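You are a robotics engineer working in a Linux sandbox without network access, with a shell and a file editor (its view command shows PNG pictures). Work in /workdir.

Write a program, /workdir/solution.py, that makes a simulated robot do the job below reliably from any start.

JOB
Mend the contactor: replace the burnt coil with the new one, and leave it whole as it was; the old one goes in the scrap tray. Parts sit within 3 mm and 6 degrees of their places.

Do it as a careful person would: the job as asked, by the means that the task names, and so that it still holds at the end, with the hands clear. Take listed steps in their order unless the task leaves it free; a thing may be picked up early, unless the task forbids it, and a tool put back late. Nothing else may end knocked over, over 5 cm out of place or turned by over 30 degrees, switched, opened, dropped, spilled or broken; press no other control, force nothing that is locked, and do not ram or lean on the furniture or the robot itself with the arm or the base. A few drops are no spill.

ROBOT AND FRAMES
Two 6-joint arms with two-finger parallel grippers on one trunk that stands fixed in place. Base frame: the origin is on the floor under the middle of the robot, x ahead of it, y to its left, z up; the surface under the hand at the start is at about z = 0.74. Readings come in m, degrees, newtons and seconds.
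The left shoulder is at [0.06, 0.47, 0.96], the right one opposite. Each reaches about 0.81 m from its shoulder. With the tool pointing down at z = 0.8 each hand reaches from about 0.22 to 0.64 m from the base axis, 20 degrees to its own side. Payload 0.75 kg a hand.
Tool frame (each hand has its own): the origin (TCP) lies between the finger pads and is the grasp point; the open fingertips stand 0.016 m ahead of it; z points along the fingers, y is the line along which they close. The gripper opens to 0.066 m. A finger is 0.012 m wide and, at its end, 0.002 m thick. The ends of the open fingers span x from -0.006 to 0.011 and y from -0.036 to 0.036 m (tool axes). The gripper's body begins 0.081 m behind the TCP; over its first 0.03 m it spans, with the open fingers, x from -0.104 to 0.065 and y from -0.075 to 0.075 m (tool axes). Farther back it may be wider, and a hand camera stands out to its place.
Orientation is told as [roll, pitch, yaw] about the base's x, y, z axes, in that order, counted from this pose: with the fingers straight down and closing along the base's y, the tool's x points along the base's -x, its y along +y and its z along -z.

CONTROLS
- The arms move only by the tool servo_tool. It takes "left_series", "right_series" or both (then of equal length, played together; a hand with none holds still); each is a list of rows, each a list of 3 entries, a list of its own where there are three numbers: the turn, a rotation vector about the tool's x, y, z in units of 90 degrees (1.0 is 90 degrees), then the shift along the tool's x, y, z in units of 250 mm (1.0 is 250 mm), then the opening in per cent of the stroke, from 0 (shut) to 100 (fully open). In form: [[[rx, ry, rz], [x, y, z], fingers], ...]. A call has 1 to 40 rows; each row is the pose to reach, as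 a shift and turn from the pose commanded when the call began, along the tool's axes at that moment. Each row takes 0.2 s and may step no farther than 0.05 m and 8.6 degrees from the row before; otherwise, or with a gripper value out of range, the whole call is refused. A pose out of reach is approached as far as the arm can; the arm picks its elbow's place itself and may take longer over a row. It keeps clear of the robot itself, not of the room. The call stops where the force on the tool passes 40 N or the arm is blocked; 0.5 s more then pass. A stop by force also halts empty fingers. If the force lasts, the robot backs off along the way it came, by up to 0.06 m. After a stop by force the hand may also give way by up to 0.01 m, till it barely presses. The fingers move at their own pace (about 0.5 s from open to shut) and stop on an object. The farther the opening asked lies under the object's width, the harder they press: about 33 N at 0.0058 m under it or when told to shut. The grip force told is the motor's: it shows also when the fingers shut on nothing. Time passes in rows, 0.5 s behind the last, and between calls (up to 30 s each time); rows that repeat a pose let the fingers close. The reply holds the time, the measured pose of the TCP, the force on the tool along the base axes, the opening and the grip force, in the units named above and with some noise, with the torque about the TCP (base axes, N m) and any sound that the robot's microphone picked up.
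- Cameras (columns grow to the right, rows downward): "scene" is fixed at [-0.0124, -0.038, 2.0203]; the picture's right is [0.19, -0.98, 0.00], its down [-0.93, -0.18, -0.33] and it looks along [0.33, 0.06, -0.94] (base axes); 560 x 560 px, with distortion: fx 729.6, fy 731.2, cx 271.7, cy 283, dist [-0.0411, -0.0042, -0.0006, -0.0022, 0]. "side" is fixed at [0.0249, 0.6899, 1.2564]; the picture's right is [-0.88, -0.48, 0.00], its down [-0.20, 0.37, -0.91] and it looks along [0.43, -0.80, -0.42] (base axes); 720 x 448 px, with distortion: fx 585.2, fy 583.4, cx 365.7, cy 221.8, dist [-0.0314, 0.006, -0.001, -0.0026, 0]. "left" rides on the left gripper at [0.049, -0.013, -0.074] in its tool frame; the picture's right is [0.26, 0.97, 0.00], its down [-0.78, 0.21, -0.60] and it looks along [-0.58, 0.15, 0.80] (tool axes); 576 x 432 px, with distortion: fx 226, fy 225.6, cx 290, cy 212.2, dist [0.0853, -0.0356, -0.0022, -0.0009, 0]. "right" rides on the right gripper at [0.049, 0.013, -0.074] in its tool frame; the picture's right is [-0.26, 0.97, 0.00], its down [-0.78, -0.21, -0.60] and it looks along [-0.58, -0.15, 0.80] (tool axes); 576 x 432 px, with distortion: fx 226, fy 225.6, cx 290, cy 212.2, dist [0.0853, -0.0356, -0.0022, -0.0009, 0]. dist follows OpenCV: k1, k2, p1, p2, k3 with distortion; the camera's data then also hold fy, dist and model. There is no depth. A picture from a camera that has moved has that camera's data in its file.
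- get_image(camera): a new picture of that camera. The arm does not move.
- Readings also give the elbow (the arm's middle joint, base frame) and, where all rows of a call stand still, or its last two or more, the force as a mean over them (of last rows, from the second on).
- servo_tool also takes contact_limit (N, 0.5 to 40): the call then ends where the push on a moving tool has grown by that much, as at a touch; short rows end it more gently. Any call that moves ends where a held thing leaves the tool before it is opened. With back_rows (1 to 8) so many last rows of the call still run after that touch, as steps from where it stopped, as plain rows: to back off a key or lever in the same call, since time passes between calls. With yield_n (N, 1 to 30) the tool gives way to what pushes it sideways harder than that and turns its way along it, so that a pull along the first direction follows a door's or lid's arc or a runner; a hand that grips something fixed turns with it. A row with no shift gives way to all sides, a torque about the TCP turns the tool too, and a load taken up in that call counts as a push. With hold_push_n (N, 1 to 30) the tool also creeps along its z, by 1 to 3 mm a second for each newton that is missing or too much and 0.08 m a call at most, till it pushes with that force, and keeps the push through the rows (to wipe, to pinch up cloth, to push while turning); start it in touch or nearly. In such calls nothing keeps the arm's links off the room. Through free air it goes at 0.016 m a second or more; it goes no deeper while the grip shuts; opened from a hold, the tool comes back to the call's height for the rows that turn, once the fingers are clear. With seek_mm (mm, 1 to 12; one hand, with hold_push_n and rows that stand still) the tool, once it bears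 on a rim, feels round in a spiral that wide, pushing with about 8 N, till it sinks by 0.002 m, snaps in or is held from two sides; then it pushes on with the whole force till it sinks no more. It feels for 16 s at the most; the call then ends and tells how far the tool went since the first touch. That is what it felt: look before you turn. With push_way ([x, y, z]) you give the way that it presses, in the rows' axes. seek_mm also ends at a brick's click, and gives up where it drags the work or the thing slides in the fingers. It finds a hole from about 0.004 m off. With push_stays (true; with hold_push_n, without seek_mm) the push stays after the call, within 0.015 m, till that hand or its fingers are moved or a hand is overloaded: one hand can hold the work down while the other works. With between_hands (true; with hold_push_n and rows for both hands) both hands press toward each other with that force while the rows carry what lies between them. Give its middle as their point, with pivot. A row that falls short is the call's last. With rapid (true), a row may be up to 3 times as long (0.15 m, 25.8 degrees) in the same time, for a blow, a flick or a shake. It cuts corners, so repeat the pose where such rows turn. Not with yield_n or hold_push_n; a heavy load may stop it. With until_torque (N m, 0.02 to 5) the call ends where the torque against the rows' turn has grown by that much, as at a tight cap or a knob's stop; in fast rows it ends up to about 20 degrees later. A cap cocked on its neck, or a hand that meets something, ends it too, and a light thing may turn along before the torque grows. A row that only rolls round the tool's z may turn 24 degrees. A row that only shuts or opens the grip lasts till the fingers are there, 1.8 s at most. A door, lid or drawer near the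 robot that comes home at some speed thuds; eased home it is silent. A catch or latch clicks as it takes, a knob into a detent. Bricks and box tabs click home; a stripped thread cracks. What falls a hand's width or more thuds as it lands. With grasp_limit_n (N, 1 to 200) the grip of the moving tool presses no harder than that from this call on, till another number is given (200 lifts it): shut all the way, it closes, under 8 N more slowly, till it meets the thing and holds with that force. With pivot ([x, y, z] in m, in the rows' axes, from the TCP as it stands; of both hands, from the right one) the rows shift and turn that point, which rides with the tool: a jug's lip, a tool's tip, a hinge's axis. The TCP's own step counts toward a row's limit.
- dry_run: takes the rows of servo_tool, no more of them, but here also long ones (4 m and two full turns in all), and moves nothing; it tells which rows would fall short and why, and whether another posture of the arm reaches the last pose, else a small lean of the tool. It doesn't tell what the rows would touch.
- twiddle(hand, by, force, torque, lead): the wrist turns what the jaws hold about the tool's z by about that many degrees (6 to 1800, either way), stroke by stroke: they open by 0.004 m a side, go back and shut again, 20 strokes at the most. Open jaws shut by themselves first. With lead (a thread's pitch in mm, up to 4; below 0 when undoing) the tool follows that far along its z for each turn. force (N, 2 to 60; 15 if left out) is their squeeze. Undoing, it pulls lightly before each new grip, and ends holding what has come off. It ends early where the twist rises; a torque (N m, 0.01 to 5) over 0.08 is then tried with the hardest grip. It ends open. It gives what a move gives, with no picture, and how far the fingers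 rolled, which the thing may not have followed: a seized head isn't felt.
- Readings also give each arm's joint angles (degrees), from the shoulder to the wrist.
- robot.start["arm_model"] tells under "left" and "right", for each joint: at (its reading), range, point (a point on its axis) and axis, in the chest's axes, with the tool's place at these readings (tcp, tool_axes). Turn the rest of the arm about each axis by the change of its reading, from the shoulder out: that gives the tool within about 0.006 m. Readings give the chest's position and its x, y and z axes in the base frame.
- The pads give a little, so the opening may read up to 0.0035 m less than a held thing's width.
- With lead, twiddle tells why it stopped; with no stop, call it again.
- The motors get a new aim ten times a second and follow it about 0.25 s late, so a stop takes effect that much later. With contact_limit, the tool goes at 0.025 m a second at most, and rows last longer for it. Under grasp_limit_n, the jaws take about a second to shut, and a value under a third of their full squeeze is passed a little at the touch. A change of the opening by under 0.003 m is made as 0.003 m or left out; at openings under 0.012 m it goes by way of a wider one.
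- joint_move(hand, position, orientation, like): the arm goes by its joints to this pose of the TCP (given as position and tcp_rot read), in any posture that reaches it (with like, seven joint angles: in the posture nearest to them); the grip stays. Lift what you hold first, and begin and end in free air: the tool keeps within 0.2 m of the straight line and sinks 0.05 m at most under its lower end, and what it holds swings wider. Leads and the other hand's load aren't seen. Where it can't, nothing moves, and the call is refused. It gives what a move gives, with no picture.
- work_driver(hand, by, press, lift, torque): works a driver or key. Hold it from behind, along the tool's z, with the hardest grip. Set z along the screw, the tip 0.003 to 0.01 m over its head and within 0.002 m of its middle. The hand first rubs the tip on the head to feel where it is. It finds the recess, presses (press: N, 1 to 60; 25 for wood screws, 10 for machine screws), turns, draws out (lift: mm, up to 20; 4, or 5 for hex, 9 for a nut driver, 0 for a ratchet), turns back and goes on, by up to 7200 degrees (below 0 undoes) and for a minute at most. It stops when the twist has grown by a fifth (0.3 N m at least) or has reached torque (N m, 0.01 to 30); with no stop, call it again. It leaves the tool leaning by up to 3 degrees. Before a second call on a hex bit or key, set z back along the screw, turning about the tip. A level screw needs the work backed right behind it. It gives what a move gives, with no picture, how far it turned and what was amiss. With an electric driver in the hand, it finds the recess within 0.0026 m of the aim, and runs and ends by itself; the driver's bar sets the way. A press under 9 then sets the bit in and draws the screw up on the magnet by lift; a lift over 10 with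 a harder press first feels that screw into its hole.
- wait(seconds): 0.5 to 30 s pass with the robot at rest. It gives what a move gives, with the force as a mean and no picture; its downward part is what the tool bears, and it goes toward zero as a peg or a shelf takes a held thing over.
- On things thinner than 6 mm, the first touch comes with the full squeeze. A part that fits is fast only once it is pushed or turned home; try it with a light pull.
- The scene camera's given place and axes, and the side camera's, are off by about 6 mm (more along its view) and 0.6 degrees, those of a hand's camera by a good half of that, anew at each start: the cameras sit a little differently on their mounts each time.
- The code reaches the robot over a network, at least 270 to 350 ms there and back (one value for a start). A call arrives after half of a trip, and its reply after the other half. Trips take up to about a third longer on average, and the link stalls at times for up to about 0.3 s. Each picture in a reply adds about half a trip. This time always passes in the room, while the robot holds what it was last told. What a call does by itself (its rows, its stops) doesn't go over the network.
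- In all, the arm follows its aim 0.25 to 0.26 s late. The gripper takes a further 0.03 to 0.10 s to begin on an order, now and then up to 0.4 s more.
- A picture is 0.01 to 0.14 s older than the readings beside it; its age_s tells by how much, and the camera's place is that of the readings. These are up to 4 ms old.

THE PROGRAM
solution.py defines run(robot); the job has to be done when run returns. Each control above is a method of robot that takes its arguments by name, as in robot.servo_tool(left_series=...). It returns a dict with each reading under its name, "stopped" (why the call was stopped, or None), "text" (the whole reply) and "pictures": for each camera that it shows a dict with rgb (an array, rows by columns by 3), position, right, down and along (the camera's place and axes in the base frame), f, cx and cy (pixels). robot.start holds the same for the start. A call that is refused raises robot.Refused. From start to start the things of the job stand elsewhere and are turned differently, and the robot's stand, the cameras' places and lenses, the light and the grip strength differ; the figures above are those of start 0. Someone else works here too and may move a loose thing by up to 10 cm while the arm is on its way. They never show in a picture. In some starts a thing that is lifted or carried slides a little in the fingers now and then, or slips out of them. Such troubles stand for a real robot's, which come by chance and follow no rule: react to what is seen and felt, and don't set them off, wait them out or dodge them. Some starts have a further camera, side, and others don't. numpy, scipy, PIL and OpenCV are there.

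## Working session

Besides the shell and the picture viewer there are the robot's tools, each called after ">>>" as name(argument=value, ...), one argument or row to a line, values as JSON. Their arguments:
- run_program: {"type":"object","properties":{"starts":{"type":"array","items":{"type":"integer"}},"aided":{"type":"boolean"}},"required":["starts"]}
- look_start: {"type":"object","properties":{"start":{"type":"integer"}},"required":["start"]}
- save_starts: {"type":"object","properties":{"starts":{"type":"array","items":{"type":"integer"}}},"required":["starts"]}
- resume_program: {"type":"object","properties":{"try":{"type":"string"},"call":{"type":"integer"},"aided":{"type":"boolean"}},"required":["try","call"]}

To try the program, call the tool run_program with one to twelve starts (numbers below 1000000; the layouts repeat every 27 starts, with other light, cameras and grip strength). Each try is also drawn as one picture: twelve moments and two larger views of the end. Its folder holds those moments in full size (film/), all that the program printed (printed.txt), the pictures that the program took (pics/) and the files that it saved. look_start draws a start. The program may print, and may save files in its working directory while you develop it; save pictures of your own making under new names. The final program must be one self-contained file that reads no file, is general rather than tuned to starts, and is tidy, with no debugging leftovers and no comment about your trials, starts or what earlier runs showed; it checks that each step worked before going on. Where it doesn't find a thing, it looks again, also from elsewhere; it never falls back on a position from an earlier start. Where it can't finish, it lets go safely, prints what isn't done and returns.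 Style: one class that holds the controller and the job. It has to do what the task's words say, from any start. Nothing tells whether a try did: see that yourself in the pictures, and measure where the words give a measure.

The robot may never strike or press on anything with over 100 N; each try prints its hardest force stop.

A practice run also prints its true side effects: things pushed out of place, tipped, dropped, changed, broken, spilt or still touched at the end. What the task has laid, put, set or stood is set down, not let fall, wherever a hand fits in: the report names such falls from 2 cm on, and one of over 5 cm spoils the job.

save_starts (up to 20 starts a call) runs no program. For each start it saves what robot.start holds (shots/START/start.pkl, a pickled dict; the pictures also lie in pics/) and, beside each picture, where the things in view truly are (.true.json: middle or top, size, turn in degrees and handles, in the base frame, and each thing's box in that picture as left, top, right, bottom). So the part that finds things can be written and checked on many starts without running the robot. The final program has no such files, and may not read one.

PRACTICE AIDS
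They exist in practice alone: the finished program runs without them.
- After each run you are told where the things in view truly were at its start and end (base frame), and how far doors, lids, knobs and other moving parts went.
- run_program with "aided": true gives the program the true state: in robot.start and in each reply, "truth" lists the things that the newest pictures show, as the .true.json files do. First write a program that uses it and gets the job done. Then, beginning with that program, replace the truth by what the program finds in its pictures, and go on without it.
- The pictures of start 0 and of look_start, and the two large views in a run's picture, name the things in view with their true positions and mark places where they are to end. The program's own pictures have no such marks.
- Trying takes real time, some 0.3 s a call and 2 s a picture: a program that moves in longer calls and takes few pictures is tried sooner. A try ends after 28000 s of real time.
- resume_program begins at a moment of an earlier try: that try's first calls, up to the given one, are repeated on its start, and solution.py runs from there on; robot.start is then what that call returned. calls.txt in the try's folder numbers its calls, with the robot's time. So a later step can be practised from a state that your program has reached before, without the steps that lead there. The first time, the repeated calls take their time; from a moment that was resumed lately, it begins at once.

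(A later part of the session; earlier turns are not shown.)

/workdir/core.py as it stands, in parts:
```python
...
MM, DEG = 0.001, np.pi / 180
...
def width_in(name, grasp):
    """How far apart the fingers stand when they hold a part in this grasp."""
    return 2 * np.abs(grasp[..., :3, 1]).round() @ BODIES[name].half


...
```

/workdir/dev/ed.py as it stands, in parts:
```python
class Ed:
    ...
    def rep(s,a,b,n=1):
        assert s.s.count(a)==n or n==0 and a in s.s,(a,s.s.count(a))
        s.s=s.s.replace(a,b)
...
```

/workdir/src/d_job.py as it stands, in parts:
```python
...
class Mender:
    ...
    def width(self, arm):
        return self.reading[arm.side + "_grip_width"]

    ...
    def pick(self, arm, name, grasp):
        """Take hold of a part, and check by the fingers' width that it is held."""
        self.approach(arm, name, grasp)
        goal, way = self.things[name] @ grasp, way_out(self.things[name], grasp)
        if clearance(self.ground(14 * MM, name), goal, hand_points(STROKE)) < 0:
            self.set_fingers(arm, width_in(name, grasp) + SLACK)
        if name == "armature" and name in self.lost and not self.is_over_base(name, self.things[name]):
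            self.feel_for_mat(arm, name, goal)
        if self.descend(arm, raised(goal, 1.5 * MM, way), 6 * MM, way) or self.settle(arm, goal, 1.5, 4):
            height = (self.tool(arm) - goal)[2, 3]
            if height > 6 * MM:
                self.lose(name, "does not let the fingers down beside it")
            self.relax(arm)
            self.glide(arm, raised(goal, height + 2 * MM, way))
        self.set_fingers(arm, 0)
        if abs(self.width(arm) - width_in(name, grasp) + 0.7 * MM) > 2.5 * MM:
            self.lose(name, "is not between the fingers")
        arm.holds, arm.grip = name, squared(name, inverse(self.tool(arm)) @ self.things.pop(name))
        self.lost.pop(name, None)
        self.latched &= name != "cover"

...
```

```bash
cd /workdir; sed -n 270,555p src/d_job.py
```

```text
    def scene_view(self):
        self.withdraw()
        return view_of(self.picture("scene"))

    def doubt(self, arm):
        """How unsure the tool's pose is; that grows with the way gone since the camera fixed it."""
        tilt, place = 3.0, 11.0
        if arm.fixed_at is not None:
            gone = np.abs(arm.angles - arm.fixed_at).sum() / DEG
            tilt, place = min(0.5 + 0.025 * gone, 2.5), min(1.2 + 0.07 * gone, 7.0)
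        return spread(shift(self.tool(arm)[:3, 3]), [tilt] * 3, [place, place, min(place, 6)])

    def others(self, *names):
        """The poses of all things but these, with what the hands hold."""
        held = {arm.holds: self.held(arm) for arm in self.arms if arm.holds}
        return {name: at for name, at in {**self.things, **held}.items() if name not in names}

    def lose(self, name, reason):
        """Give up a thing's pose, so that it will be looked for again."""
        self.lost[name] = self.things.pop(name)
        raise RuntimeError(f"the {name} {reason}")

    def refix(self, arm, view, correction, bearing=False):
        """Correct the tool's pose, and with it the view's; a bearing also tells the joints' biases."""
        fix, view.camera = (arm.angles, correction @ self.tool(arm)), correction @ view.camera
        if bearing:
            arm.bearings.append(fix)
            arm.bias = joint_biases(arm)
        if not arm.holds:
            arm.fixes.append(fix)
        self.adopt_fix(arm, *fix)

    def see_base(self, arm, view, without=None):
        """Fix the tool's pose by the contactor, which stands still."""
        whole = {name: at for name, at in self.things.items()
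                 if name == "base" or name != without and self.is_seated(name)}
        for scale, tries in ((1, 24), (2, 60)):
            found = fit(view, [whole], self.others(*whole), self.doubt(arm) * scale, tries)
            if found and found.score > GOOD_FIT and found.size > LEAST_SIZE:
                self.refix(arm, view, inverse(found.correction), bearing=found.score > SURE_FIT)
                return
        raise RuntimeError("the contactor is not where it was expected")

    def see_label(self, view):
        """Check by its label and the old coil's terminals which way round the contactor stands."""
        whole = self.others("tray", "new coil")
        ways = [{name: at @ turn("z", angle) for name, at in whole.items()} for angle in (0, np.pi)]
        self.things.update(likeliest(view, ways, self.others(*whole)))

    def see_terminals(self, view, name):
        """Check by its terminals which way round and up the new coil is."""
        if name == "new coil":
            ways = [{name: at} for at in self.things[name] @ COIL_LIKES]
            self.things.update(likeliest(view, ways, self.others(name)))

    def see_loose(self, arm, view, name):
        """Look for a thing that lies on the table near its known place, and level the tool by it."""
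        at, doubt = self.things[name], self.doubt(arm)
        if name == "armature":  # too slim to tell the tool's tilt or height
            doubt = doubt * np.array([0.05, 0.05, 1, 1.3, 1.3, 0.5])[:, None]
        twists = np.vstack([doubt, spread(shift(middle_of(name, at)), (0.1, 0.1, 4), (4, 4, 0.1))])
        guesses = at @ COIL_LIKES[:2 if "coil" in name else 1]
        found = fit(view, [{name: guess} for guess in guesses], self.others(name), twists, 30)
        if not found or found.score < GOOD_FIT:
            self.lose(name, "is not where it was expected")
        seen, up = found.poses[name], UP @ guesses[found.index][:3, :3]
        levelling = about(self.tool(arm)[:3, 3], np.cross(seen[:3, :3] @ up, UP))
        gap = middle_of(name, at) - middle_of(name, levelling @ seen)
        correction = shift(gap if arm.fixed_at is None and norm(gap) < 35 * MM else gap * UP) @ levelling
        self.refix(arm, view, correction)
        self.things[name] = correction @ seen
        self.see_terminals(view, name)

    def see_grip(self, arm, view, margin=0.0):
        """Measure how the held part sits; a change has to fit better by the margin. False if unseen."""
        name, tool, others = arm.holds, self.tool(arm), self.others(arm.holds)
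        at, pads = self.held(arm), tool @ shift(10 * MM * UP)
        same, near = spread(pads, [0.1] * 3, [0.1] * 3), spread(pads, (0.6, 0.8, 0.6), (1.5, 0.8, 1.5))
        slid = spread(pads, (0.8, 6, 0.8), (5, 0.8, 5))
        fits = [fit(view, [{name: at}], others, twists, tries)
                for twists, tries in ((same, 1), (near, 12), (slid, 40))]
        found = best_of(fits, (0, margin, margin + 0.08), FAIR_FIT)
        if found:
            arm.grip = inverse(tool) @ found.poses[name]
            return True
        swings = about(pads[:3, 3], np.outer(np.arange(15, 360, 15) * DEG, tool[:3, 1])) @ at
        found = fit(view, [{name: swing} for swing in swings], others, slid, 6)
        if found and found.score > GOOD_FIT:
            arm.grip = inverse(tool) @ found.poses[name]
            raise RuntimeError(f"the {name} has swung round in the fingers")
        return False

    def fit_in_seat(self, view, name):
        twists = spread(self.seat_of(name), (0.1, 0.1, 0.6), (0.7, 0.7, 0.3))
        return fit(view, [{name: self.seat_of(name)}], self.others(name), twists, 6)

    def see_seated(self, arm, name):
        """Measure where a part lies that was put into the contactor, trusting that it sank home."""
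        view, at = self.hand_view(arm), self.things[name]
        self.see_base(arm, view, without=name)
        free = fit(view, [{name: at}], self.others(name), spread(at, (4, 3, 1.5), (1.5, 1.5, 4)), 40)
        trust = 0.35 if name == "armature" else 0.22
        found = best_of([self.fit_in_seat(view, name), free], (0, trust), GOOD_FIT)
        if not found:
            self.lose(name, "can't be made out in the contactor")
        self.things[name] = found.poses[name]
        self.see_terminals(view, name)

    def see(self, arm, name):
        view = self.hand_view(arm)
        if not self.is_seated(name):
            self.see_loose(arm, view, name)
            return
        self.see_base(arm, view)
        if name == "burnt coil":
            self.see_label(view)

    def search(self, view, name, doubt=np.zeros((0, 6)), faces=1):
        """Look all over a view for a thing on the mat or in the tray; its fits, the best first."""
        others, rests, fits = self.others(name), rests_of(name)[:faces, :24 // BODIES[name].symmetry], []
        colours = colour_map(view)
        places = sightings(view, colours, name, others, 3)
        if faces > 1 and "tray" in others:
            places.append(others["tray"][:3, 3] + TRAY_FLOOR * UP)
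        for place in places:
            guesses = [{name: at} for at in shift(place) @ rests.reshape(-1, 4, 4)]
            if name == "base":
                for guess in guesses:
                    guess["cover"] = raised(guess[name], BODIES["cover"].seat)
            ray = place - view.camera[:3, 3]
            parallax = np.append(np.zeros(3), 0.5 * BODIES[name].half[2] * (ray / ray[2] - UP))
            twists = np.vstack([doubt, parallax, spread(shift(place), (0.1, 0.1, 5), (9, 9, 0.5))])
            found = fit(view, guesses, others, twists, 1)
            if found and wears_its_colours(view, colours, name, found.poses):
                guess = guesses[found.index][name]
                found = fit(view, [found.poses], others, twists / 2, 20) or found
                slid = (middle_of(name, found.poses[name]) - middle_of(name, guess)) * (1 - UP)
                spin = rotvec_of(found.poses[name] @ inverse(guess)) * UP
                found.at = shift(slid) @ about(place, spin) @ guess
                fits.append(found)
        return sorted(fits, key=lambda found: -found.evidence)

    def hover(self, place, height=0.0):
        """Bring the nearer hand over a place at that height. Gives its view and the doubt about it."""
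        arm = self.arms[int(place[1] < 0)]
        way = place[:2] - arm.shoulder[:2]
        lean = np.arctan2(max(norm(way) - 0.45, 0), 0.32)
        self.make_way(arm)
        self.travel(arm, shift([*place[:2], TABLE + height]) @ turn("z", np.arctan2(way[1], way[0]))
                    @ turn("y", np.pi - lean) @ shift((arm.lengths[2] - 0.32 / np.cos(lean)) * UP))
        view = self.hand_view(arm)
        if "base" in self.things:
            with suppress(RuntimeError):
                self.see_base(arm, view)
        return view, self.doubt(arm)

    def look_on_table(self, place, name):
        """Look for a thing round a place. Gives a score, lower off the bare table, and the pose."""
        faces = dict(base=1, tray=1, cover=6, carrier=6).get(name, 5)  # the rest look alike upside down
        view, doubt = self.hover(place)
        for found in self.search(view, name, doubt, faces):
            clutter = look_up(self.backdrop, middle_of(name, found.at)) - self.backdrop.min()
            if found.score - 10 * clutter > GOOD_FIT and found.size > LEAST_SIZE:
                return found.score - 10 * clutter, found.at
        return 0, None

    def look_aslant(self, place, name):
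        """Look round a place for a part in, on or against other things. Gives a score and the pose."""
        view, doubt = self.hover(place, 50 * MM)
        colours, ground, others = colour_map(view), self.ground(0), self.others(name)
        dice = np.random.default_rng(int(self.reading["time"]))
        perches = perches_of(name, self.seat_of(name), (20, 25, 25, 40), ground, dice)
        for spot in sightings(view, colours, name, self.others(name, "tray"), 3):
            if norm((spot - place)[:2]) < 0.12:
                perches += perches_of(name, shift(spot), (10, 10, 180, 55), ground, dice)
        twists = np.vstack([doubt, spread(shift(place), (4, 4, 4), (4, 4, 3))])
        found = fit(view, [{name: at} for at in perches], others, twists, 1)
        for _ in range(2 if found else 0):
            twists = spread(shift(middle_of(name, found.poses[name])), [10] * 3, [4] * 3)
            found = fit(view, [found.poses], others, twists, 300) or found
        found = best_of([self.fit_in_seat(view, name), found], (0, 0.1), SURE_FIT)
        if not found or found.size < LEAST_SIZE or not wears_its_colours(view, colours, name, found.poses):
            return 0, None
        at = found.poses[name]
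        if look_up(self.ground(6 * MM), apply(at, BODIES[name].points)).max() < TABLE + MM:
            return self.look_on_table(middle_of(name, at), name)  # with nothing to lean on, it lies flat
        return found.score, at

    def find(self, name):
        """Look for a thing at hints, then all over, asking less of its best fit with each look."""
        last, best = self.lost.get(name), (0, None)
        hints = [middle_of(name, found.at) for found in self.search(self.scene_view(), name)]
        hints[1:1] = [] if last is None else [middle_of(name, last)]
        looks = [(self.look_on_table, place) for place in hints + SWEEP]
        if last is not None and name != "tray":
            looks.insert(len(hints), (self.look_aslant, middle_of(name, last)))
            looks.insert(0 if self.is_over_base(name, last, 30 * MM) else len(hints) + 1,
                         (self.look_aslant, middle_of(name, self.seat_of(name))))
        for count, (look, place) in enumerate(looks):
            score, at = best = max(best, look(place, name), key=lambda seen: seen[0])
            if score > max(FINE_FIT - 0.04 * count, GOOD_FIT if name == "tray" else SURE_FIT):
                self.things[name] = nearest_like(name, at, at if last is None else last)
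                return
        raise RuntimeError(f"the {name} was not found")

    def map_table(self, view):
        """Map the mat round the contactor, and allow for whatever may rise beyond the bare table."""
        colours, pixels = colour_map(view), project(view, MAP_POINTS)
        green = np.isin(colours, ("mat", "shade")) | silhouette(view, self.things, 4)
        green, beige = (sample(mask.astype(np.uint8), pixels) for mask in (green, colours == "beige"))
        regions = cv2.connectedComponents(cv2.morphologyEx(green, cv2.MORPH_CLOSE, np.ones((7, 7))))[1]
        base = self.things["base"][:3, 3]
        self.mat = regions == look_up(regions, base)
        bare = cv2.morphologyEx(beige, cv2.MORPH_OPEN, disc(8)) | self.mat
        bare = cv2.morphologyEx(bare, cv2.MORPH_CLOSE, disc(8)) > 0
        rise = hidden_heights(bare, view.camera[:3, 3], base[0])
        rise[MAP_POINTS[..., 0] < TRUNK_REACH] = TRUNK_HEIGHT
        self.backdrop = (TABLE + rise).astype(np.float32)

    def survey(self):
        """Calibrate the hands' cameras, find the things and map the table."""
        for arm in self.arms:
            self.calibrate(arm, self.robot.start["pictures"][arm.side])
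        view = self.scene_view()
        for name in ("base", "tray", "new coil"):
            fits = self.search(view, name)
            if fits and fits[0].score > GOOD_FIT:
                self.things[name] = fits[0].at
            else:
                self.find(name)
            if name == "base":
                self.things.update({part: self.seat_of(part) for part, _ in STEPS[:4]})
        self.map_table(view)
        return True

    # ------------------------------------------------------------ planning

    def seat_of(self, name):
        return raised(self.things["base"], BODIES[name].seat)

    def is_seated(self, name):
        distance, angle = misfit(name, self.things[name], self.seat_of(name))
        return name != "base" and distance < 3.2 * MM and angle < 4 * DEG

    def is_over_base(self, name, at, margin=0.0):
        offset = apply(inverse(self.things["base"]), middle_of(name, at)[None])[0]
        return (np.abs(offset) < BODIES["base"].half + margin)[:2].all()

    def is_at(self, name, where):
        """Whether a part was last seen in its seat, aside or in the tray."""
        if where == "seat":
            return self.is_seated(name) and name not in self.lost and (name != "cover" or self.latched)
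        if where == "aside":
            return not self.is_over_base(name, self.things[name])
        spot = apply(inverse(self.things["tray"]) @ self.things[name], hull_of(name))
        return np.abs(spot[:, :2]).max() < 53 * MM and spot[:, 2].min() < TRAY_FLOOR + 4 * MM

    def free_spots(self, name, rests):
        """Poses for a part on the free mat, with a cost for those that are cramped or far off."""
        taken = ~self.mat | (self.ground(6 * MM, name) > TABLE + MM)
        for missing in self.lost.keys() - self.things.keys():
            taken |= norm((MAP_POINTS - self.lost[missing][:3, 3])[..., :2]) < 0.09
        room = distance_from(taken)
        places = MAP_POINTS[::10, ::10][room[::10, ::10] > 30 * MM]
        spots = (shift(places)[:, None] @ rests.reshape(-1, 4, 4)).reshape(-1, 4, 4)
        gap = look_up(room, apply(spots, BODIES[name].points[::12])).min(1)
        way = norm(spots[:, :2, 3] - self.things["base"][:2, 3])
        cost = (np.maximum(55 * MM - gap, 0) / (20 * MM)) ** 2 + 3 * way
        return spots[gap > 18 * MM], cost[gap > 18 * MM]

    def goals(self, name, where):
        """Poses in which a part may end up, with their costs."""
        if where == "aside":
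            spots, costs = self.free_spots(name, pose(rotvec_of(self.things["base"])))
            far = np.min([norm(spots[:, :2, 3] - arm.shoulder[:2]) for arm in self.arms], 0) - 0.44
            central = 0.14 - np.abs(spots[:, 1, 3])  # the middle is kept free for handing parts over
            return spots, costs + 15 * np.maximum(far, 0) + 10 * np.maximum(central, 0)
        if where == "tray":
            poses = raised(self.things["tray"], TRAY_FLOOR) @ rests_of(name).reshape(-1, 4, 4)
            return poses, 4.0 * (poses[:, 2, 2] < 0.5)
        return self.seat_of(name)[None], np.zeros(1)

    def efforts(self, arm, name, places, grasps):
        """The cost of each grasp (columns) on the part at each place (rows); infinite if it fails."""
        if len(places) > 250:
            return np.vstack([self.efforts(arm, name, half, grasps) for half in np.array_split(places, 2)])
```

```bash
cd /workdir; cat src/a_geometry.py; cat dev/hook.py; cat dev/resume.py; cat dev/t15.py
```

```text
"""Mend a contactor: open it, swap its burnt coil for the new one and close it again.

Every thing is known as a set of coloured boxes. The scene camera finds the things, and the hand
cameras fit their edges to a fraction of a millimetre for each grasp and each insertion.
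Lengths are in metres and angles in radians, except in the tables of shapes (millimetres).
"""
from contextlib import suppress
from types import SimpleNamespace

import cv2
import numpy as np
from scipy.spatial.transform import Rotation

MM, DEG = 0.001, np.pi / 180
TABLE = 0.74
UP = np.array([0.0, 0.0, 1.0])


# ---------------------------------------------------------------- poses (4 x 4, or stacks of them)

def pose(rotvec=(0, 0, 0), position=(0, 0, 0)):
    rotvec, position = np.broadcast_arrays(np.array(rotvec, float), np.array(position, float))
    out = np.zeros(rotvec.shape[:-1] + (4, 4))
    turns = Rotation.from_rotvec(rotvec.reshape(-1, 3).copy()).as_matrix()
    out[..., :3, :3] = turns.reshape(rotvec.shape + (3,))
    out[..., :3, 3], out[..., 3, 3] = position, 1
    return out


def turn(axis, angle):
    return pose(np.multiply.outer(angle, np.eye(3)["xyz".index(axis)]))


def shift(position):
    return pose(position=position)


def raised(at, height, way=UP):
    return shift(np.multiply.outer(height, way)) @ at


def about(point, rotvec):
    """A turn about an axis through the point."""
    return pose(rotvec, point) @ shift(-np.asarray(point))


def inverse(at):
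    return np.linalg.inv(at)


def apply(at, points):
    return points @ np.swapaxes(at[..., :3, :3], -1, -2) + at[..., None, :3, 3]


def rotvec_of(at):
    return Rotation.from_matrix(at[..., :3, :3]).as_rotvec()


def angle_between(a, b):
    return np.linalg.norm(rotvec_of(inverse(a) @ b), axis=-1)


def norm(vectors):
    return np.linalg.norm(vectors, axis=-1)


# ---------------------------------------------------------------- the things

COLOURS = dict(mat=(135, 175, 135), shade=(62, 90, 62), steel=(205, 200, 200), pale=(190, 182, 168),
               dark=(62, 60, 60), iron=(105, 102, 100), red=(175, 48, 38), copper=(150, 92, 40),
               brass=(210, 168, 72), brown=(84, 58, 42), blue=(58, 105, 185), beige=(235, 212, 170),
               pink=(250, 135, 120), azure=(135, 165, 235))
TONES = {name: np.sqrt(np.array(rgb, np.float32) + 8) for name, rgb in COLOURS.items()}


def boxes(colour, x, y, z):
    """Boxes mirrored about x = 0 and y = 0; a span is a half width, or (inner, outer)."""
    def spans(span):
        return [(-span, span)] if np.isscalar(span) else [span, (-span[1], -span[0])]
    return [(colour, sx, sy, z) for sx in spans(x) for sy in spans(y)]


def body(parts, colours, symmetry, pinch=0.0, seat=0.0, rim=0.0, crisp=None):
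    """A thing made of boxes, with points along its edges and marks on top of its brass parts.

    A box of two colours is shiny: its level faces show the first, and its flanks mirror the second.
    colours are those by which it is spotted, symmetry the number of its like turns about z, pinch
    the height of the fingertips on it, seat the height of its foot in the contactor and rim the
    height at which its foot would land if it missed its guides. Of a rounded thing, crisp picks
    the points at which an edge shows.
    """
    spans = np.array([part[1:] for part in parts], float)
    low, high, coats = spans[..., 0], spans[..., 1], [part[0] for part in parts]
    paint = np.array([-1] + [coats.index(coat) for coat in coats])

    def paint_at(points):
        inside = ((points[:, None] > low) & (points[:, None] < high)).all(2)
        return paint[(inside * np.arange(1, len(parts) + 1)).max(1)]

    points, ways = [], []
    for span in spans:
        for axis in np.flatnonzero(span[:, 1] - span[:, 0] >= 3):
            count = int((span[axis, 1] - span[axis, 0]) / 2)
            way, u, v = np.roll(np.eye(3), -axis, 0)
            along = np.outer(np.linspace(*span[axis], 2 * count + 1)[1::2], way)
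            for corner in [u * i + v * j for i in u @ span for j in v @ span]:
                a, b, c, d = (paint_at(along + corner + 0.06 * (i * u + j * v))
                              for i in (-1, 1) for j in (-1, 1))
                flat = (a == b) & (c == d) | (a == c) & (b == d)
                edge = ~flat & (np.min([a, b, c, d], 0) < 0) & (crisp(along + corner) if crisp else True)
                points.append((along + corner)[edge])
                ways.append(np.tile(way, (edge.sum(), 1)))
    points, first = np.unique(np.vstack(points).round(1), axis=0, return_index=True)
    half = np.array([high[:, 0].max(), high[:, 1].max(), high[:, 2].max() / 2]).round() * MM
    top = np.mgrid[0.15:0.85:4j, 0.15:0.85:4j, 1:2].reshape(3, -1, 1).T
    marks = (low[:, None] + top * (high - low)[:, None])[[coat == "brass" for coat in coats]]
    tones = np.array([[TONES[coat.split("/")[face]] for face in (0, -1)] for coat in coats])
    return SimpleNamespace(low=low * MM, high=high * MM, half=half, middle=half[2] * UP,
                           points=points * MM, ways=np.vstack(ways)[first], marks=marks.reshape(-1, 3) * MM,
                           tones=tones, colours=colours, symmetry=symmetry,
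                           pinch=pinch * MM, seat=seat * MM, rim=rim * MM)


def coil(*colours):
    """A coil; its terminals lie toward -x, as does the contactor's label."""
    colour = colours[0]
    bobbin = [box for x, y, z in ((24, 23, (0.3, 2.3)), (20.6, 19.5, (2.3, 28)), (24, 23, (28, 30)))
              for box in boxes(colour, (10.5, x), y, z) + boxes(colour, 10.5, (8.5, y), z)]
    terminals = [("brass", (-24.2, -15.1), y, (30, 31.2)) for y in ((-20, -10.2), (10.2, 20))]
    return body(bobbin + terminals, colours, 1, pinch=12, seat=12, rim=46)


BODIES = {
    "base": body(boxes("steel", 50, 70, (0, 4)) + [("brass", (-44.1, -33.4), (-20, 20), (3, 4.02))]
                 + boxes("dark", 28, 50.1, (4, 12)) + boxes("dark", 28, (39, 50.1), (12, 52))
                 + boxes("dark", 23.5, (39, 45.7), (52, 57.7))
                 + boxes("dark", (11, 15.3), (32.5, 39), (12, 54))
                 + boxes("iron", 10, (29.3, 38), (12, 46.1)) + boxes("iron", 9.6, 7.5, (12, 46.1)),
                 ("steel", "pale"), 1),
    "cover": body(boxes("pale", 28, 50, (30, 33)) + boxes("pale", (24.5, 28), 50, (0, 30))
                  + boxes("pale", 24.5, (46.5, 50), (0, 30))
                  + [box for x in (12.1, 16.2, 20.2) for y in (9, (19, 37))
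                     for box in boxes("dark", (x - 0.8, x + 0.8), y, (32, 33.02))],
                  ("steel", "pale"), 2, pinch=12, seat=52, rim=58),
    "carrier": body(boxes("red", 16, 31.3, (9, 17.5)) + boxes("red", (10.8, 16), 31.3, (0, 9))
                    + [box for y in (5, (16, 25.6)) for box in boxes("copper/red", 16, y, (17.5, 20.5))],
                    ("red", "copper", "pink", "brown"), 2, pinch=6, seat=53, rim=62),
    "armature": body(boxes("iron/shade", 9.9, 37.9, (0.3, 15.7))
                     + [box for y in (1.8, (24.4, 28)) for box in boxes("copper", 9.92, y, (6.2, 9.8))],
                     ("iron", "dark", "steel", "pale"), 2, pinch=6, seat=46.1, rim=58),
    "burnt coil": coil("brown", "dark"),
    "new coil": coil("blue", "azure"),
    "tray": body(boxes("red", 48, 48, (0, 4)) + boxes("red", (49.9, 50), 50, (4, 30))
                 + boxes("red", 50, (49.9, 50), (4, 30))
                 + boxes("red", (50, 54), 54, (29.9, 30)) + boxes("red", 50, (50, 54), (29.9, 30)),
                 ("red", "pink"), 4,
                 crisp=lambda p: (np.abs(p[:, :2]).min(1) < 44) & (np.abs(p[:, 2] - 15) > 14)),
}
TRAY_FLOOR = 4 * MM
# The turns and flips that leave a coil's outline much the same.
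COIL_LIKES = np.array([about(15 * MM * UP, (flip, 0, 0)) @ turn("z", quarter * np.pi / 2)
                       for flip in (0, np.pi) for quarter in range(4)])


def corners(low, high):
    """The eight corners of each box."""
    picks = np.array([[i, j, k] for i in (0, 1) for j in (0, 1) for k in (0, 1)], bool)
    return np.where(picks, high[..., None, :], low[..., None, :])


def hull_of(name):
    """The corners of the box round a thing, those at its foot coming at the even places."""
    return corners(BODIES[name].middle - BODIES[name].half, BODIES[name].middle + BODIES[name].half)


def middle_of(name, at):
    return apply(at, BODIES[name].middle[None])[..., 0, :]




# ================================================================= development hooks
import pickle, time, traceback, sys
np.set_printoptions(suppress=True, precision=2, linewidth=200)
VERBOSE = 1
_fit = fit
_state = dict(n=0, robot=None)
def _t(): return _state['m'].reading['time']
def fit(view, guesses, fixed, twists, tries):
    f = _fit(view, guesses, fixed, twists, tries)
    _state['fits'].append(dict(pic=_state['n'] - 1, camera=view.camera.copy(), guesses=guesses, fixed=fixed, twists=twists, tries=tries, free=np.packbits(view.free), found=f and dict(poses=f.poses, score=f.score)))
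    if f:
        n = list(f.poses)[0]; g = guesses[f.index][n]
        print(f'   fit p{_state["n"]-1} {list(f.poses)} s={f.score:.2f} n={f.size:.0f} u={f.surprise:.1f} d={(middle_of(n, f.poses[n]) - middle_of(n, g)) * 1000} r={rotvec_of(f.correction) / DEG}')
    else: print('   fit none', list(guesses[0]))
    return f
class Proxy:
    def __init__(s, robot): s.r = robot; s.start = robot.start; s.Refused = robot.Refused; s.log = []
    def __getattr__(s, name):
        def call(**kw):
            o = getattr(s.r, name)(**kw)
            if name == 'get_image':
                _state['n'] += 1
                q = dict(o); q['pictures'] = {k: dict(p, rgb=None) for k, p in o['pictures'].items()}
                s.log.append((name, kw, q))
                if 'truth' in o: s.truth = o['truth']
            else: s.log.append((name, kw, o))
            return o
        return call
import zlib, base64
def snap(m, what, *a):
    _state['states'][len(m.robot.log)] = (what, a and a[0], zlib.compress(pickle.dumps(dict(arms=[vars(x) for x in m.arms], args=a, rest={k: v for k, v in vars(m).items() if k not in ('robot', 'arms', 'reading')}))))
class Dev(Mender):
    def advance(s, *a): snap(s, 'advance', *a); return Mender.advance(s, *a)
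    def insert(s, arm, *a): snap(s, 'insert', arm.holds, arm.side, *a); return Mender.insert(s, arm, *a)
    def recover(s, *a): snap(s, 'recover'); return Mender.recover(s, *a)
    def follow(s, arm, path, free=True):
        q0 = arm.angles; f0 = arm.trim.copy(); l0 = arm.aim - q0; by = sys._getframe(1).f_code.co_name
        try: Mender.follow(s, arm, path, free)
        finally:
            q1 = arm.angles; qg = path[-1]; e = (s.tool(arm) - s.tool(arm, qg))[:3, 3] * 1000
            _state['moves'].append(dict(side=arm.side, q0=q0, q1=q1, qg=qg, f0=f0, l0=l0, l1=arm.aim - q1, free=free, n=len(path), e=e, F=s.reading[arm.side + '_wrist_force'], by=by, t=_t()))
            if VERBOSE > 1: print(f'     mv t={_t():.0f} {by} n={len(path)} z={(s.tool(arm)[2,3]-TABLE)*1000:.1f} e={e} want={(qg-q0)/DEG} miss={(q1-qg)/DEG} F={s.reading[arm.side+"_wrist_force"]}')
    def command(s, arm, aims):
        try: Mender.command(s, arm, aims)
        finally:
            if s.reading.get('heard') or s.reading['stopped']: print(f'  t={_t():.0f} call {len(s.robot.log)} HEARD {s.reading.get("heard")} STOP {s.reading["stopped"]} F={s.reading[arm.side+"_wrist_force"]} w={s.width(arm)*1000:.1f}')
    def see_grip(s, arm, view, *a):
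        g = arm.grip; ok = Mender.see_grip(s, arm, view, *a); d = (arm.grip - g)[:3, 3] * 1000; r = rotvec_of(arm.grip @ inverse(g)) / DEG
        if norm(d) > 1.5 or norm(r) > 1.5: print(f'  t={_t():.0f} p{_state["n"]-1} grip moved {d} {r}')
        if not ok: print('  UNSEEN grip')
        return ok
    def persist(s, step, *a):
        def traced(*b):
            try: return step(*b)
            except (RuntimeError, s.robot.Refused): raise
            except Exception: print('CRASH', traceback.format_exc()); raise
        return Mender.persist(s, traced, *a)
    def calibrate(s, arm, picture):
        Mender.calibrate(s, arm, picture)
        if VERBOSE > 1: print('   mount', arm.side, round(arm.mount_score, 2), arm.mount[:3, 3] * 1000)
    def plan(s, name, where):
        r = Mender.plan(s, name, where)
        arm, g, goal, via = r; a, b = s.things[name] @ g, goal @ g
        d = lambda t: f'{t[:3,3]*1000} lean {np.arcsin(t[2,0])/-DEG:.0f} span {norm(t[:3,3]-arm.lengths[2]*t[:3,2]-arm.shoulder):.3f} roll {s.joints(arm,t)[5]/DEG:.0f}'
        print(f't={_t():.0f} call {len(s.robot.log)} p{_state["n"]} PLAN {name}->{where} {arm.side} via={via} up={s.things[name][2,:3].round(1)}>{goal[2,:3].round()} from {d(a)} to {d(b)}')
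        return r
    def search(s, view, name, *a):
        r = Mender.search(s, view, name, *a)
        print(f'  t={_t():.0f} p{_state["n"]-1} SEARCH {name}', *[f'{f.score:.2f}/{f.size:.0f} {middle_of(name, f.at)[:2]*1000} up={f.at[2,:3].round()};' for f in r]); return r
    def look_aslant(s, place, name):
        r = Mender.look_aslant(s, place, name); print(f'  t={_t():.0f} p{_state["n"]-1} PERCH {name} {place*1000} {r[0]:.2f}'); return r
    def set_fingers(s, arm, o):
        Mender.set_fingers(s, arm, o)
        if o == 0: print(f'  t={_t():.0f} grip {s.width(arm)*1000:.1f} F={s.reading[arm.side+"_wrist_force"]} skew={rotvec_of(arm.skew)/DEG} off={arm.offset*1000} bias={arm.bias/DEG}')
    def line_up(s, arm, seat, *a):
        Mender.line_up(s, arm, seat, *a); m = inverse(seat) @ s.tool(arm) @ arm.grip
        print(f'  t={_t():.0f} p{_state["n"]-1} entered {m[:3,3]*1000} {rotvec_of(m)/DEG}')
    def descend(s, arm, goal, *a):
        r = Mender.descend(s, arm, goal, *a)
        print(f'  t={_t():.0f} descend touch={r} e={(s.tool(arm)-goal)[:3,3]*1000} F={s.reading[arm.side+"_wrist_force"]}')
        return r
    def sink(s, arm, seat):
        r = Mender.sink(s, arm, seat); m = inverse(seat) @ s.tool(arm) @ arm.grip
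        print(f'  t={_t():.0f} sunk {r} {m[:3,3]*1000} {rotvec_of(m)/DEG}'); return r
    def see_seated(s, arm, name, *a, **k):
        Mender.see_seated(s, arm, name, *a, **k); m = inverse(s.seat_of(name)) @ s.things[name]
        print(f'  t={_t():.0f} SEATED? {name} {m[:3,3]*1000} {rotvec_of(m)/DEG}')
def run(robot):
    p = Proxy(robot); _state.update(n=0, fits=[], moves=[], states={}); m = _state['m'] = _state.get('cls', Dev)(p)
    import io, contextlib; buf = io.StringIO()
    with contextlib.redirect_stdout(buf):
        try: m.mend()
        except Exception: print('CRASH', traceback.format_exc())
        print('END t', _t(), 'calls', len(p.log), 'pics', _state['n'], 'cpu', round(time.process_time()))
    if type(robot).__name__ != 'Offline': open('log.txt', 'w').write(buf.getvalue())
    print('\n'.join([l[:90] for l in buf.getvalue().split('\n') if l.startswith(('Trouble', 'Not done', 'END', 'CRASH')) or 'snap' in l][-7:]))
    if type(robot).__name__ != 'Offline': pickle.dump(dict(start=robot.start, log=p.log, fits=_state['fits'], moves=_state['moves'], states=_state['states']), open('record.pkl', 'wb'))

def resumed(robot, blob):
    p = Proxy(robot); _state.update(n=0, fits=[], moves=[], states={}); d = pickle.loads(zlib.decompress(base64.b64decode(blob)))
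    m = _state['m'] = Dev.__new__(Dev); vars(m).update(d['rest']); m.robot, m.reading = p, robot.start
    m.arms = [SimpleNamespace(**x) for x in d['arms']]
    return m, d['args']
def finish(m):
    print('END t', _t(), 'calls', len(m.robot.log), 'pics', _state['n'], 'cpu', round(time.process_time()))
    pickle.dump(dict(start=m.robot.start, log=m.robot.log, fits=_state['fits'], moves=_state['moves'], states=_state['states']), open('record.pkl', 'wb'))
# usage: resume.py RUN CALL test.py [verbose]; without CALL lists the snapshots
import sys,pickle,base64,subprocess,zlib
d=pickle.load(open(f'/workdir/runs/{sys.argv[1]}/record.pkl','rb'))['states']
if len(sys.argv)<3: print({k:v[:2] for k,v in d.items()});sys.exit()
subprocess.run(['/workdir/dev/build.sh',(sys.argv+['1'])[4]])
call=int(sys.argv[2]); blob=d[call][2]; S=pickle.loads(zlib.decompress(blob))
if 'bias' not in S['arms'][0]:
    exec(open('/workdir/dev/j0.py').read())
    R=Rec(sys.argv[1]); F=[x for x in fixes(R,.55)[1] if R.calls[x.pic]<call]
    for a in S['arms']:
        arm=SimpleNamespace(**a); m=Mender.__new__(Mender); arm.bias=np.zeros(6)
        def true(q,skew,off):
            r=tool_for(arm,q); t=skew@r; t[:3,3]=r[:3,3]+off; return q,t
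        arm.fixes=[true(*f) for f in arm.fixes]; arm.bearings=[(x.q,x.true) for x in F if x.arm.side==arm.side]
        if arm.fixed_at is not None:
            now=true(arm.fixed_at,arm.skew,arm.offset); arm.bias=joint_biases(arm); m.adopt_fix(arm,*now)
        a.update(vars(arm)); print(arm.side,arm.bias/DEG,rotvec_of(arm.skew)/DEG,arm.offset*1000)
    blob=zlib.compress(pickle.dumps(S))
open('/workdir/solution.py','a').write(f'\nBLOB={base64.b64encode(blob)!r}\n'+open(sys.argv[3]).read())

def run(robot):
    import io, contextlib
    global STEPS
    m, a = resumed(robot, BLOB); buf = io.StringIO()
    STEPS = STEPS[STEPS.index(a):]; Dev.survey = lambda s: True
    with contextlib.redirect_stdout(buf):
        try: m.mend()
        except Exception: print('CRASH', traceback.format_exc())
        finish(m)
    open('log.txt', 'w').write(buf.getvalue())
    print('\n'.join([l[:90] for l in buf.getvalue().split('\n') if l.startswith(('Trouble', 'Not done', 'END', 'CRASH')) or 'snap' in l][-7:]))
```

```bash
cd /workdir; cat src/b_vision.py
```

```text
# ---------------------------------------------------------------- seeing

def disc(radius):
    return cv2.getStructuringElement(cv2.MORPH_ELLIPSE, (2 * radius + 1,) * 2)


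def view_of(picture, camera=None):
    """A picture made ready for fitting; camera is its pose, if known better than it is given."""
    if camera is None:
        axes = np.column_stack([picture[key] for key in ("right", "down", "along")])
        camera = pose(Rotation.from_matrix(axes).as_rotvec(), picture["position"])
    rgb = np.asarray(picture["rgb"], np.float32)[..., :3]
    soft = cv2.GaussianBlur(rgb, (0, 0), 1.0) + 4
    greenness = np.log(soft[..., 1] ** 2 / (soft[..., 0] * soft[..., 2]))
    green = (greenness > 0.3) & (soft[..., 1] > np.maximum(soft[..., 0], 70))
    if green.mean() > 0.02:
        rgb = rgb * (np.array(COLOURS["mat"]) / np.median(rgb[green], 0)).astype(np.float32)
    tone = np.sqrt(rgb + 8)
    view = SimpleNamespace(camera=camera, tone=tone, free=np.ones(rgb.shape[:2], np.uint8),
                           focal=np.array([picture["f"], picture.get("fy", picture["f"])]),
                           centre=np.array([picture["cx"], picture["cy"]]),
                           dist=np.array(picture.get("dist", np.zeros(5)), float))
    for key, blur in (("sharp", 0.7), ("blunt", 1.3)):
        smooth = cv2.GaussianBlur(tone, (0, 0), blur)
        slopes = [cv2.Sobel(smooth, -1, i, 1 - i, scale=1 / 8) for i in (1, 0)]
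        steep = norm(np.dstack(slopes)) + 1e-6
        broad = cv2.morphologyEx(steep, cv2.MORPH_OPEN, disc(round(3 * blur + 0.5)))  # soft shadows
        setattr(view, key, [slope * (1 - broad / steep)[..., None] for slope in slopes])
    return view


def project(view, points):
    """The pixels at which the view shows these points."""
    local = (points - view.camera[:3, 3]) @ view.camera[:3, :3]
    x, y = np.moveaxis(local[..., :2] / np.maximum(local[..., 2:], MM), -1, 0)
    k1, k2, p1, p2, k3 = view.dist
    r = np.minimum(x * x + y * y, 3.0)
    scale = 1 + r * (k1 + r * (k2 + r * k3))
    bent = np.stack([x * scale + 2 * p1 * x * y + p2 * (r + 2 * x * x),
                     y * scale + 2 * p2 * x * y + p1 * (r + 2 * y * y)], -1)
    return np.clip(bent * view.focal + view.centre, -5000, 5000)


def ground_point(view, pixel, height):
    """The point at this height that the view shows at the pixel."""
    lens = np.array([[view.focal[0], 0, view.centre[0]], [0, view.focal[1], view.centre[1]], UP])
    flat = cv2.undistortPoints(np.array([[pixel]], float), lens, view.dist).ravel()
    ray = view.camera[:3, :3] @ np.append(flat, 1)
    return view.camera[:3, 3] + ray * (height - view.camera[2, 3]) / ray[2]


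def sample(image, pixels):
    """The picture's values at a 2-D array of pixel positions; zero outside it."""
    return cv2.remap(image, pixels.astype(np.float32), None, cv2.INTER_LINEAR)


def in_sight(view, pixels):
    inside = ((pixels > 3) & (pixels < np.array(view.free.shape[::-1]) - 4)).all(-1)
    column, row = np.moveaxis((pixels * inside[..., None]).round().astype(int), -1, 0)
    return inside & (view.free[row, column] > 0)


def fill_hull(image, pixels, value):
    hull = cv2.convexHull(pixels.round().astype(np.int32))
    cv2.fillConvexPoly(image, hull, value)


def trace(eye, rays, things):
    """How far along each ray (1 is its length) the first thing lies, and that thing's tone."""
    depth, tone = np.full(len(rays), np.inf), np.tile(TONES["mat"], (len(rays), 1))
    for name, at in things.items():
        shape = BODIES[name]
        to_middle = middle_of(name, at) - eye
        near = np.flatnonzero(norm(np.cross(rays, to_middle)) < 1.05 * norm(shape.half) * norm(rays))
        start, ways = (eye - at[:3, 3]) @ at[:3, :3], (rays[near] @ at[:3, :3])[:, None] + 1e-12
        a, b = (shape.low - start) / ways, (shape.high - start) / ways
        enter, leave = np.minimum(a, b).max(2), np.maximum(a, b).min(2)
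        enter[(enter > leave) | (enter < 0)] = np.inf
        first = np.flatnonzero(enter.min(1) < depth[near])
        hit = first, enter[first].argmin(1)
        flank = np.abs(at[2, np.minimum(a[hit], b[hit]).argmax(1)]) < 0.7
        depth[near[first]], tone[near[first]] = enter[hit], shape.tones[hit[1], flank.astype(int)]
    return depth, tone


def edges_at(view, points, ways, before, after):
    """Edge points in the picture, with the changes of tone that may show across each."""
    pixels = project(view, points)
    along = project(view, points + ways * MM) - pixels
    normals = along[:, ::-1] * [-1, 1] / (norm(along)[:, None] + 1e-9)
    crease = norm(after - before) < 1.5
    step = np.where(crease[:, None], 1, after - before)
    hue = step - step.mean(1, keepdims=True)  # holds under any shade or glare
    metals = [(tone == TONES[metal]).all(1) for tone in (before, after) for metal in ("iron", "copper")]
    shiny = crease | np.any(metals, 0)
    steps = np.stack([step, np.where(norm(hue)[:, None] > 0.8, hue, step)]
                     + [np.where(shiny[:, None], grey, step) for grey in (-1, 1)], 2)
    return SimpleNamespace(points=points, pixels=pixels, normals=normals, crease=crease, ways=ways,
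                           steps=(steps / np.linalg.norm(steps, axis=1, keepdims=True)).astype(np.float32),
                           weights=np.minimum(norm(along), 2) * np.where(crease, 0.35, 1))


def outline(view, moving, fixed):
    """The edges of the moving things that the view should show."""
    things, eye = {**fixed, **moving}, view.camera[:3, 3]
    points = np.vstack([apply(at, BODIES[name].points) for name, at in moving.items()])
    ways = np.vstack([BODIES[name].ways @ at[:3, :3].T for name, at in moving.items()])
    seen = np.flatnonzero(in_sight(view, project(view, points)))
    rays = points[seen] - eye
    clear = (1 - trace(eye, rays, things)[0]) * norm(rays) < 0.5 * MM
    seen, rays = seen[clear], rays[clear]
    across = np.cross(rays, ways[seen])
    across *= (norm(rays) / (norm(across) + 1e-9) / view.focal[0])[:, None]
    beside = rays + np.multiply.outer([-1.6, -0.3, 0.3, 1.6], across)
    tones = trace(eye, beside.reshape(-1, 3), things)[1].reshape(4, -1, 3)
    plain = (norm(tones[3] - tones[0]) < 1.5) == (norm(tones[2] - tones[1]) < 1.5)
    return edges_at(view, points[seen[plain]], ways[seen[plain]], tones[0, plain], tones[3, plain])


def response(slopes, edges, pixels, pick=slice(None)):
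    """How strongly the picture shows each edge (rows) at each of several pixels (columns)."""
    across = sum(sample(slope, pixels) * edges.normals[pick, None, i, None].astype(np.float32)
                 for i, slope in enumerate(slopes))
    return (across @ edges.steps[pick]).max(2)


def spread(at, turns, shifts):
    """Twists that tell how unsure a pose is, by the errors about and along its axes."""
    spins = at[:3, :3].T * np.array(turns)[:, None] * DEG
    slides = at[:3, :3].T * np.array(shifts)[:, None] * MM
    return np.block([[spins, np.cross(at[:3, 3], spins)], [np.zeros((3, 3)), slides]])


def twisted(twist, point):
    """The correction of a pose that a small twist stands for, exact at the point."""
    return shift(np.cross(twist[..., :3], point) + twist[..., 3:]) @ about(point, twist[..., :3])


def flow(view, points, twists):
    """Pixel motion of the points (n x 2 x k) for one unit of each twist."""
    speeds = np.cross(twists[:, None, :3], points) + twists[:, None, 3:]
    return np.moveaxis(project(view, points + 0.01 * speeds) - project(view, points), 0, -1) * 100


def scan(view, edges, twists, tries):
    """Rough matches of the edges within their spread, as (evidence, amount of each twist)."""
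    total = np.cumsum(edges.weights)
    pick = np.searchsorted(total, np.linspace(0, total[-1], 162)[1:-1])
    points = edges.points[pick]
    motion = flow(view, points, twists)
    drift = motion.mean(0)
    to_shift = np.linalg.pinv(drift)
    reach = np.clip(2.5 * norm(drift), 3, 50)
    axes = [np.arange(-np.ceil(r / 2), np.ceil(r / 2) + 1) * 2 for r in reach]
    shifts = np.stack(np.meshgrid(*axes), -1).reshape(-1, 2)
    slid = np.swapaxes(motion @ to_shift @ shifts.T, 1, 2)
    draws = np.random.default_rng(0).normal(size=(tries, len(twists)))
    draws[0] = 0
    matches = []
    for amounts in draws - draws @ drift.T @ to_shift.T:
        pixels = project(view, apply(twisted(amounts @ twists, points.mean(0)), points))
        shown = np.clip(response(view.blunt, edges, pixels[:, None] + slid, pick) / 0.5, 0, 1).mean(0)
        moves = amounts + shifts @ to_shift.T
        evidence = shown - 0.25 - 0.005 * (moves ** 2).sum(1)
        matches.append((evidence.max() * total[-1], moves[evidence.argmax()]))
    return matches


def refine(view, edges_for, twists, amounts, point):
    """Pull the edges onto the picture's; edges_for gives them for a correction of the pose."""
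    for radius in (5, 3, 2, 1.5):
        edges = edges_for(twisted(amounts @ twists, point))
        if len(edges.points) < 12:
            return None
        offsets = np.arange(-radius - 0.5, radius + 0.6, 0.25)
        shown = response(view.sharp, edges,
                         edges.pixels[:, None] + offsets[:, None] * edges.normals[:, None])
        shown, offsets, before, after = shown[:, 1:-1], offsets[1:-1], shown[:, :-2], shown[:, 2:]
        peaks = (shown >= before) & (shown > after)
        appeal = peaks * np.sqrt(np.clip(shown, 0, 1)) * np.exp(-(offsets / radius) ** 2)
        best = np.arange(len(shown)), appeal.argmax(1)
        gaps = offsets[best[1]]
        strength = np.clip((shown[best] - 0.08) / 0.3, 0, 1) * (appeal[best] > 0)
        motion = np.einsum("ni,nik->nk", edges.normals, flow(view, edges.points, twists))
        change = np.zeros(len(twists))
        for _ in range(8):
            trust = edges.weights * strength / (1 + ((gaps - motion @ change) * 4 / radius) ** 2)
            change = np.linalg.solve((motion.T * trust) @ motion + 3 * np.eye(len(twists)),
                                     (motion.T * trust) @ gaps - 3 * amounts)
        amounts = amounts + change
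    matched = strength * np.clip(2.5 - 2 * np.abs(gaps - motion @ change), 0, 1)
    score = np.average(matched, weights=edges.weights)
    return SimpleNamespace(correction=twisted(amounts @ twists, point), score=score,
                           size=edges.weights.sum(), surprise=norm(amounts),
                           evidence=(score - 0.4) * edges.weights.sum() - amounts @ amounts)


def best_match(view, models, twists, tries):
    """The best fit among several models, each a function that gives edges for a correction."""
    rough = []
    for index, edges_for in enumerate(models):
        edges = edges_for(np.eye(4))
        if len(edges.points) >= 12:
            rough += [(evidence, index, amounts, edges.points.mean(0))
                      for evidence, amounts in scan(view, edges, twists, tries)]
    fits = []
    for _, index, amounts, point in sorted(rough, key=lambda match: -match[0])[:3 + len(rough) // 12]:
        found = refine(view, models[index], twists, amounts, point)
        if found:
            found.index = index
            fits.append(found)
    return max(fits, key=lambda found: found.evidence, default=None)


def fit(view, guesses, fixed, twists, tries):
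    """Fit things to the view. Each guess holds the poses of things that move as one."""
    def moved(guess, correction):
        return {name: correction @ at for name, at in guess.items()}

    models = [lambda correction, guess=guess: outline(view, moved(guess, correction), fixed)
              for guess in guesses]
    found = best_match(view, models, twists, tries)
    if found:
        found.poses = moved(guesses[found.index], found.correction)
    return found


def best_of(fits, handicaps, least):
    """The fit that scores highest after its handicap; None if its own score is under the least."""
    merits = [found.score - handicap if found else 0 for found, handicap in zip(fits, handicaps)]
    found = fits[np.argmax(merits)]
    return found if found and found.score > least else None


def yellowness(tones):
    return (tones[..., :2].mean(-1) - tones[..., 2]) / tones.mean(-1)


def likeliest(view, guesses, others):
    """Of guesses that differ only in their brass marks, the one that shows them; in doubt the first."""
    eye, votes = view.camera[:3, 3], 4.0 * (np.arange(len(guesses)) == 0)
    for index, guess in enumerate(guesses):
        for name, at in guess.items():
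            marks = apply(at, BODIES[name].marks)
            pixels = project(view, marks)
            seen = in_sight(view, pixels) & (trace(eye, marks - eye, {**others, **guess})[0] > 0.997)
            column, row = pixels[seen].round().astype(int).T
            limit = (yellowness(TONES["brass"]) + yellowness(BODIES[name].tones[0, 0])) / 2
            votes[index] += np.where(yellowness(view.tone[row, column]) > limit, 0.7, -0.3).sum()
    return guesses[votes.argmax()]


def colour_map(view):
    """The name of the nearest known colour at each pixel, whatever its shading."""
    tone = cv2.GaussianBlur(view.tone, (0, 0), 0.7)
    misses = []
    for known in TONES.values():
        shade = tone @ known / (known @ known)
        misses.append(norm(tone - shade[..., None] * known) + 4 * np.maximum(np.abs(shade - 1) - 0.1, 0))
    return np.array(list(TONES))[np.argmin(misses, 0)]


def silhouette(view, things, margin):
    """The pixels that the things cover, and those within the margin of them."""
    mask = np.zeros(view.free.shape, np.uint8)
    for name, at in things.items():
        for box in corners(BODIES[name].low, BODIES[name].high):
            fill_hull(mask, project(view, apply(at, box)), 1)
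    return cv2.dilate(mask, np.ones((2 * margin + 1,) * 2, np.uint8)) > 0


def wears_its_colours(view, colours, name, things):
    """Whether the view shows enough of a thing's colours where it was fitted."""
    shown = colours[silhouette(view, things, 0) & (view.free > 0)]
    return np.isin(shown, BODIES[name].colours).sum() > 0.25 * len(shown)


def sightings(view, colours, name, others, count):
    """Places on the table where the view shows the thing's colours in the midst of bare table."""
    shape = BODIES[name]
    like = np.isin(colours, shape.colours) & ~silhouette(view, others, 1) & (view.free > 0)
    distance = norm(ground_point(view, view.centre, TABLE) - view.camera[:3, 3])
    size = np.sqrt(shape.half[0] * shape.half[1]) * view.focal[0] / distance
    inner, outer = (cv2.GaussianBlur(like.astype(np.float32), (0, 0), k * size) for k in (0.6, 1.6))
    bare = np.isin(colours, ("mat", "shade")) + 0.3 * (colours == "beige")
    around = cv2.GaussianBlur(bare.astype(np.float32), (0, 0), 1.6 * size)
    appeal = (inner - outer) * around
    places = []
    for _ in range(count):
        _, top, _, pixel = cv2.minMaxLoc(appeal)
        if top < 0.01:
            break
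        places.append(ground_point(view, pixel, TABLE + 1.5 * shape.half[2]) * [1, 1, 0] + TABLE * UP)
        cv2.circle(appeal, pixel, int(1.5 * size), 0, -1)
    return places
```

```bash
cd /workdir; python3 - <<'E'
exec(open('/workdir/dev/ed.py').read())
with Ed('src/d_job.py') as e:
    e.rep("if abs(self.width(arm) - width_in(name, grasp) + 0.7 * MM) > 2.5 * MM:", "if abs(self.width(arm) - width_in(name, grasp) + MM) > 3 * MM:")
E
cp -r src src_v046; python3 dev/resume.py 042_start160 204 dev/t15.py 2
```

```text
1534 core.py
left [-0.46  0.28 -0.03  2.42 -3.29  0.96] [ 0.22 -0.06  0.07] [-9.98  4.19  5.14]
right [0. 0. 0. 0. 0. 0.] [0. 0. 0.] [0. 0. 0.]
```

>>> resume_program(
  try="042_start160",
  call=204,
)

```text
start 160: the program ran to its end; ended at 661 s after 170 calls; force stops 1, the hardest at 40 N; side effects: none; picture: runs/046_start160/film.png
truly, at the start (base frame, m): new coil middle [0.528, -0.039, 0.755], turned 29.0 degrees; arc cover middle [0.5, 0.145, 0.809], turned -90.0 degrees; burnt coil middle [0.5, 0.145, 0.767], turned -90.0 degrees; scrap tray top [0.356, -0.087, 0.744], turned -142.0 degrees; scrap tray middle [0.356, -0.087, 0.755], turned -142.0 degrees; leaflet middle [0.708, 0.123, 0.873], turned -99.0 degrees; green plug middle [0.345, -0.283, 0.746], turned -90.0 degrees; brown plug middle [0.385, -0.271, 0.746], turned -90.0 degrees; grey plug middle [0.305, -0.295, 0.746], turned -90.0 degrees; blue plug middle [0.425, -0.271, 0.746], turned -90.0 degrees; black plug middle [0.465, -0.283, 0.746], turned -90.0 degrees
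truly, at the end (base frame, m): new coil middle [0.5, 0.145, 0.767], turned -90.0 degrees; iron armature middle [0.5, 0.145, 0.794], turned -90.0 degrees; contact carrier middle [0.5, 0.145, 0.803], turned -90.0 degrees; arc cover middle [0.5, 0.145, 0.809], turned -90.0 degrees; burnt coil middle [0.352, -0.083, 0.759], turned -51.0 degrees; scrap tray top [0.356, -0.087, 0.744], turned -142.0 degrees; grey plug middle [0.305, -0.295, 0.746], turned -90.0 degrees; green plug middle [0.345, -0.283, 0.746], turned -90.0 degrees; brown plug middle [0.385, -0.271, 0.746], turned -90.0 degrees; blue plug middle [0.425, -0.271, 0.746], turned -90.0 degrees; black plug middle [0.465, -0.283, 0.746], turned -90.0 degrees; scrap tray middle [0.356, -0.087, 0.755], turned -142.0 degrees
Trouble: stopped in row 30 (left hand): the force on the tool passed its limit at 40 N (th
  t=653 call 166 HEARD snap STOP None F=[6.9, -1.9, 24.3] w=0.0
END t 661.3 calls 170 pics 31 cpu 33
```

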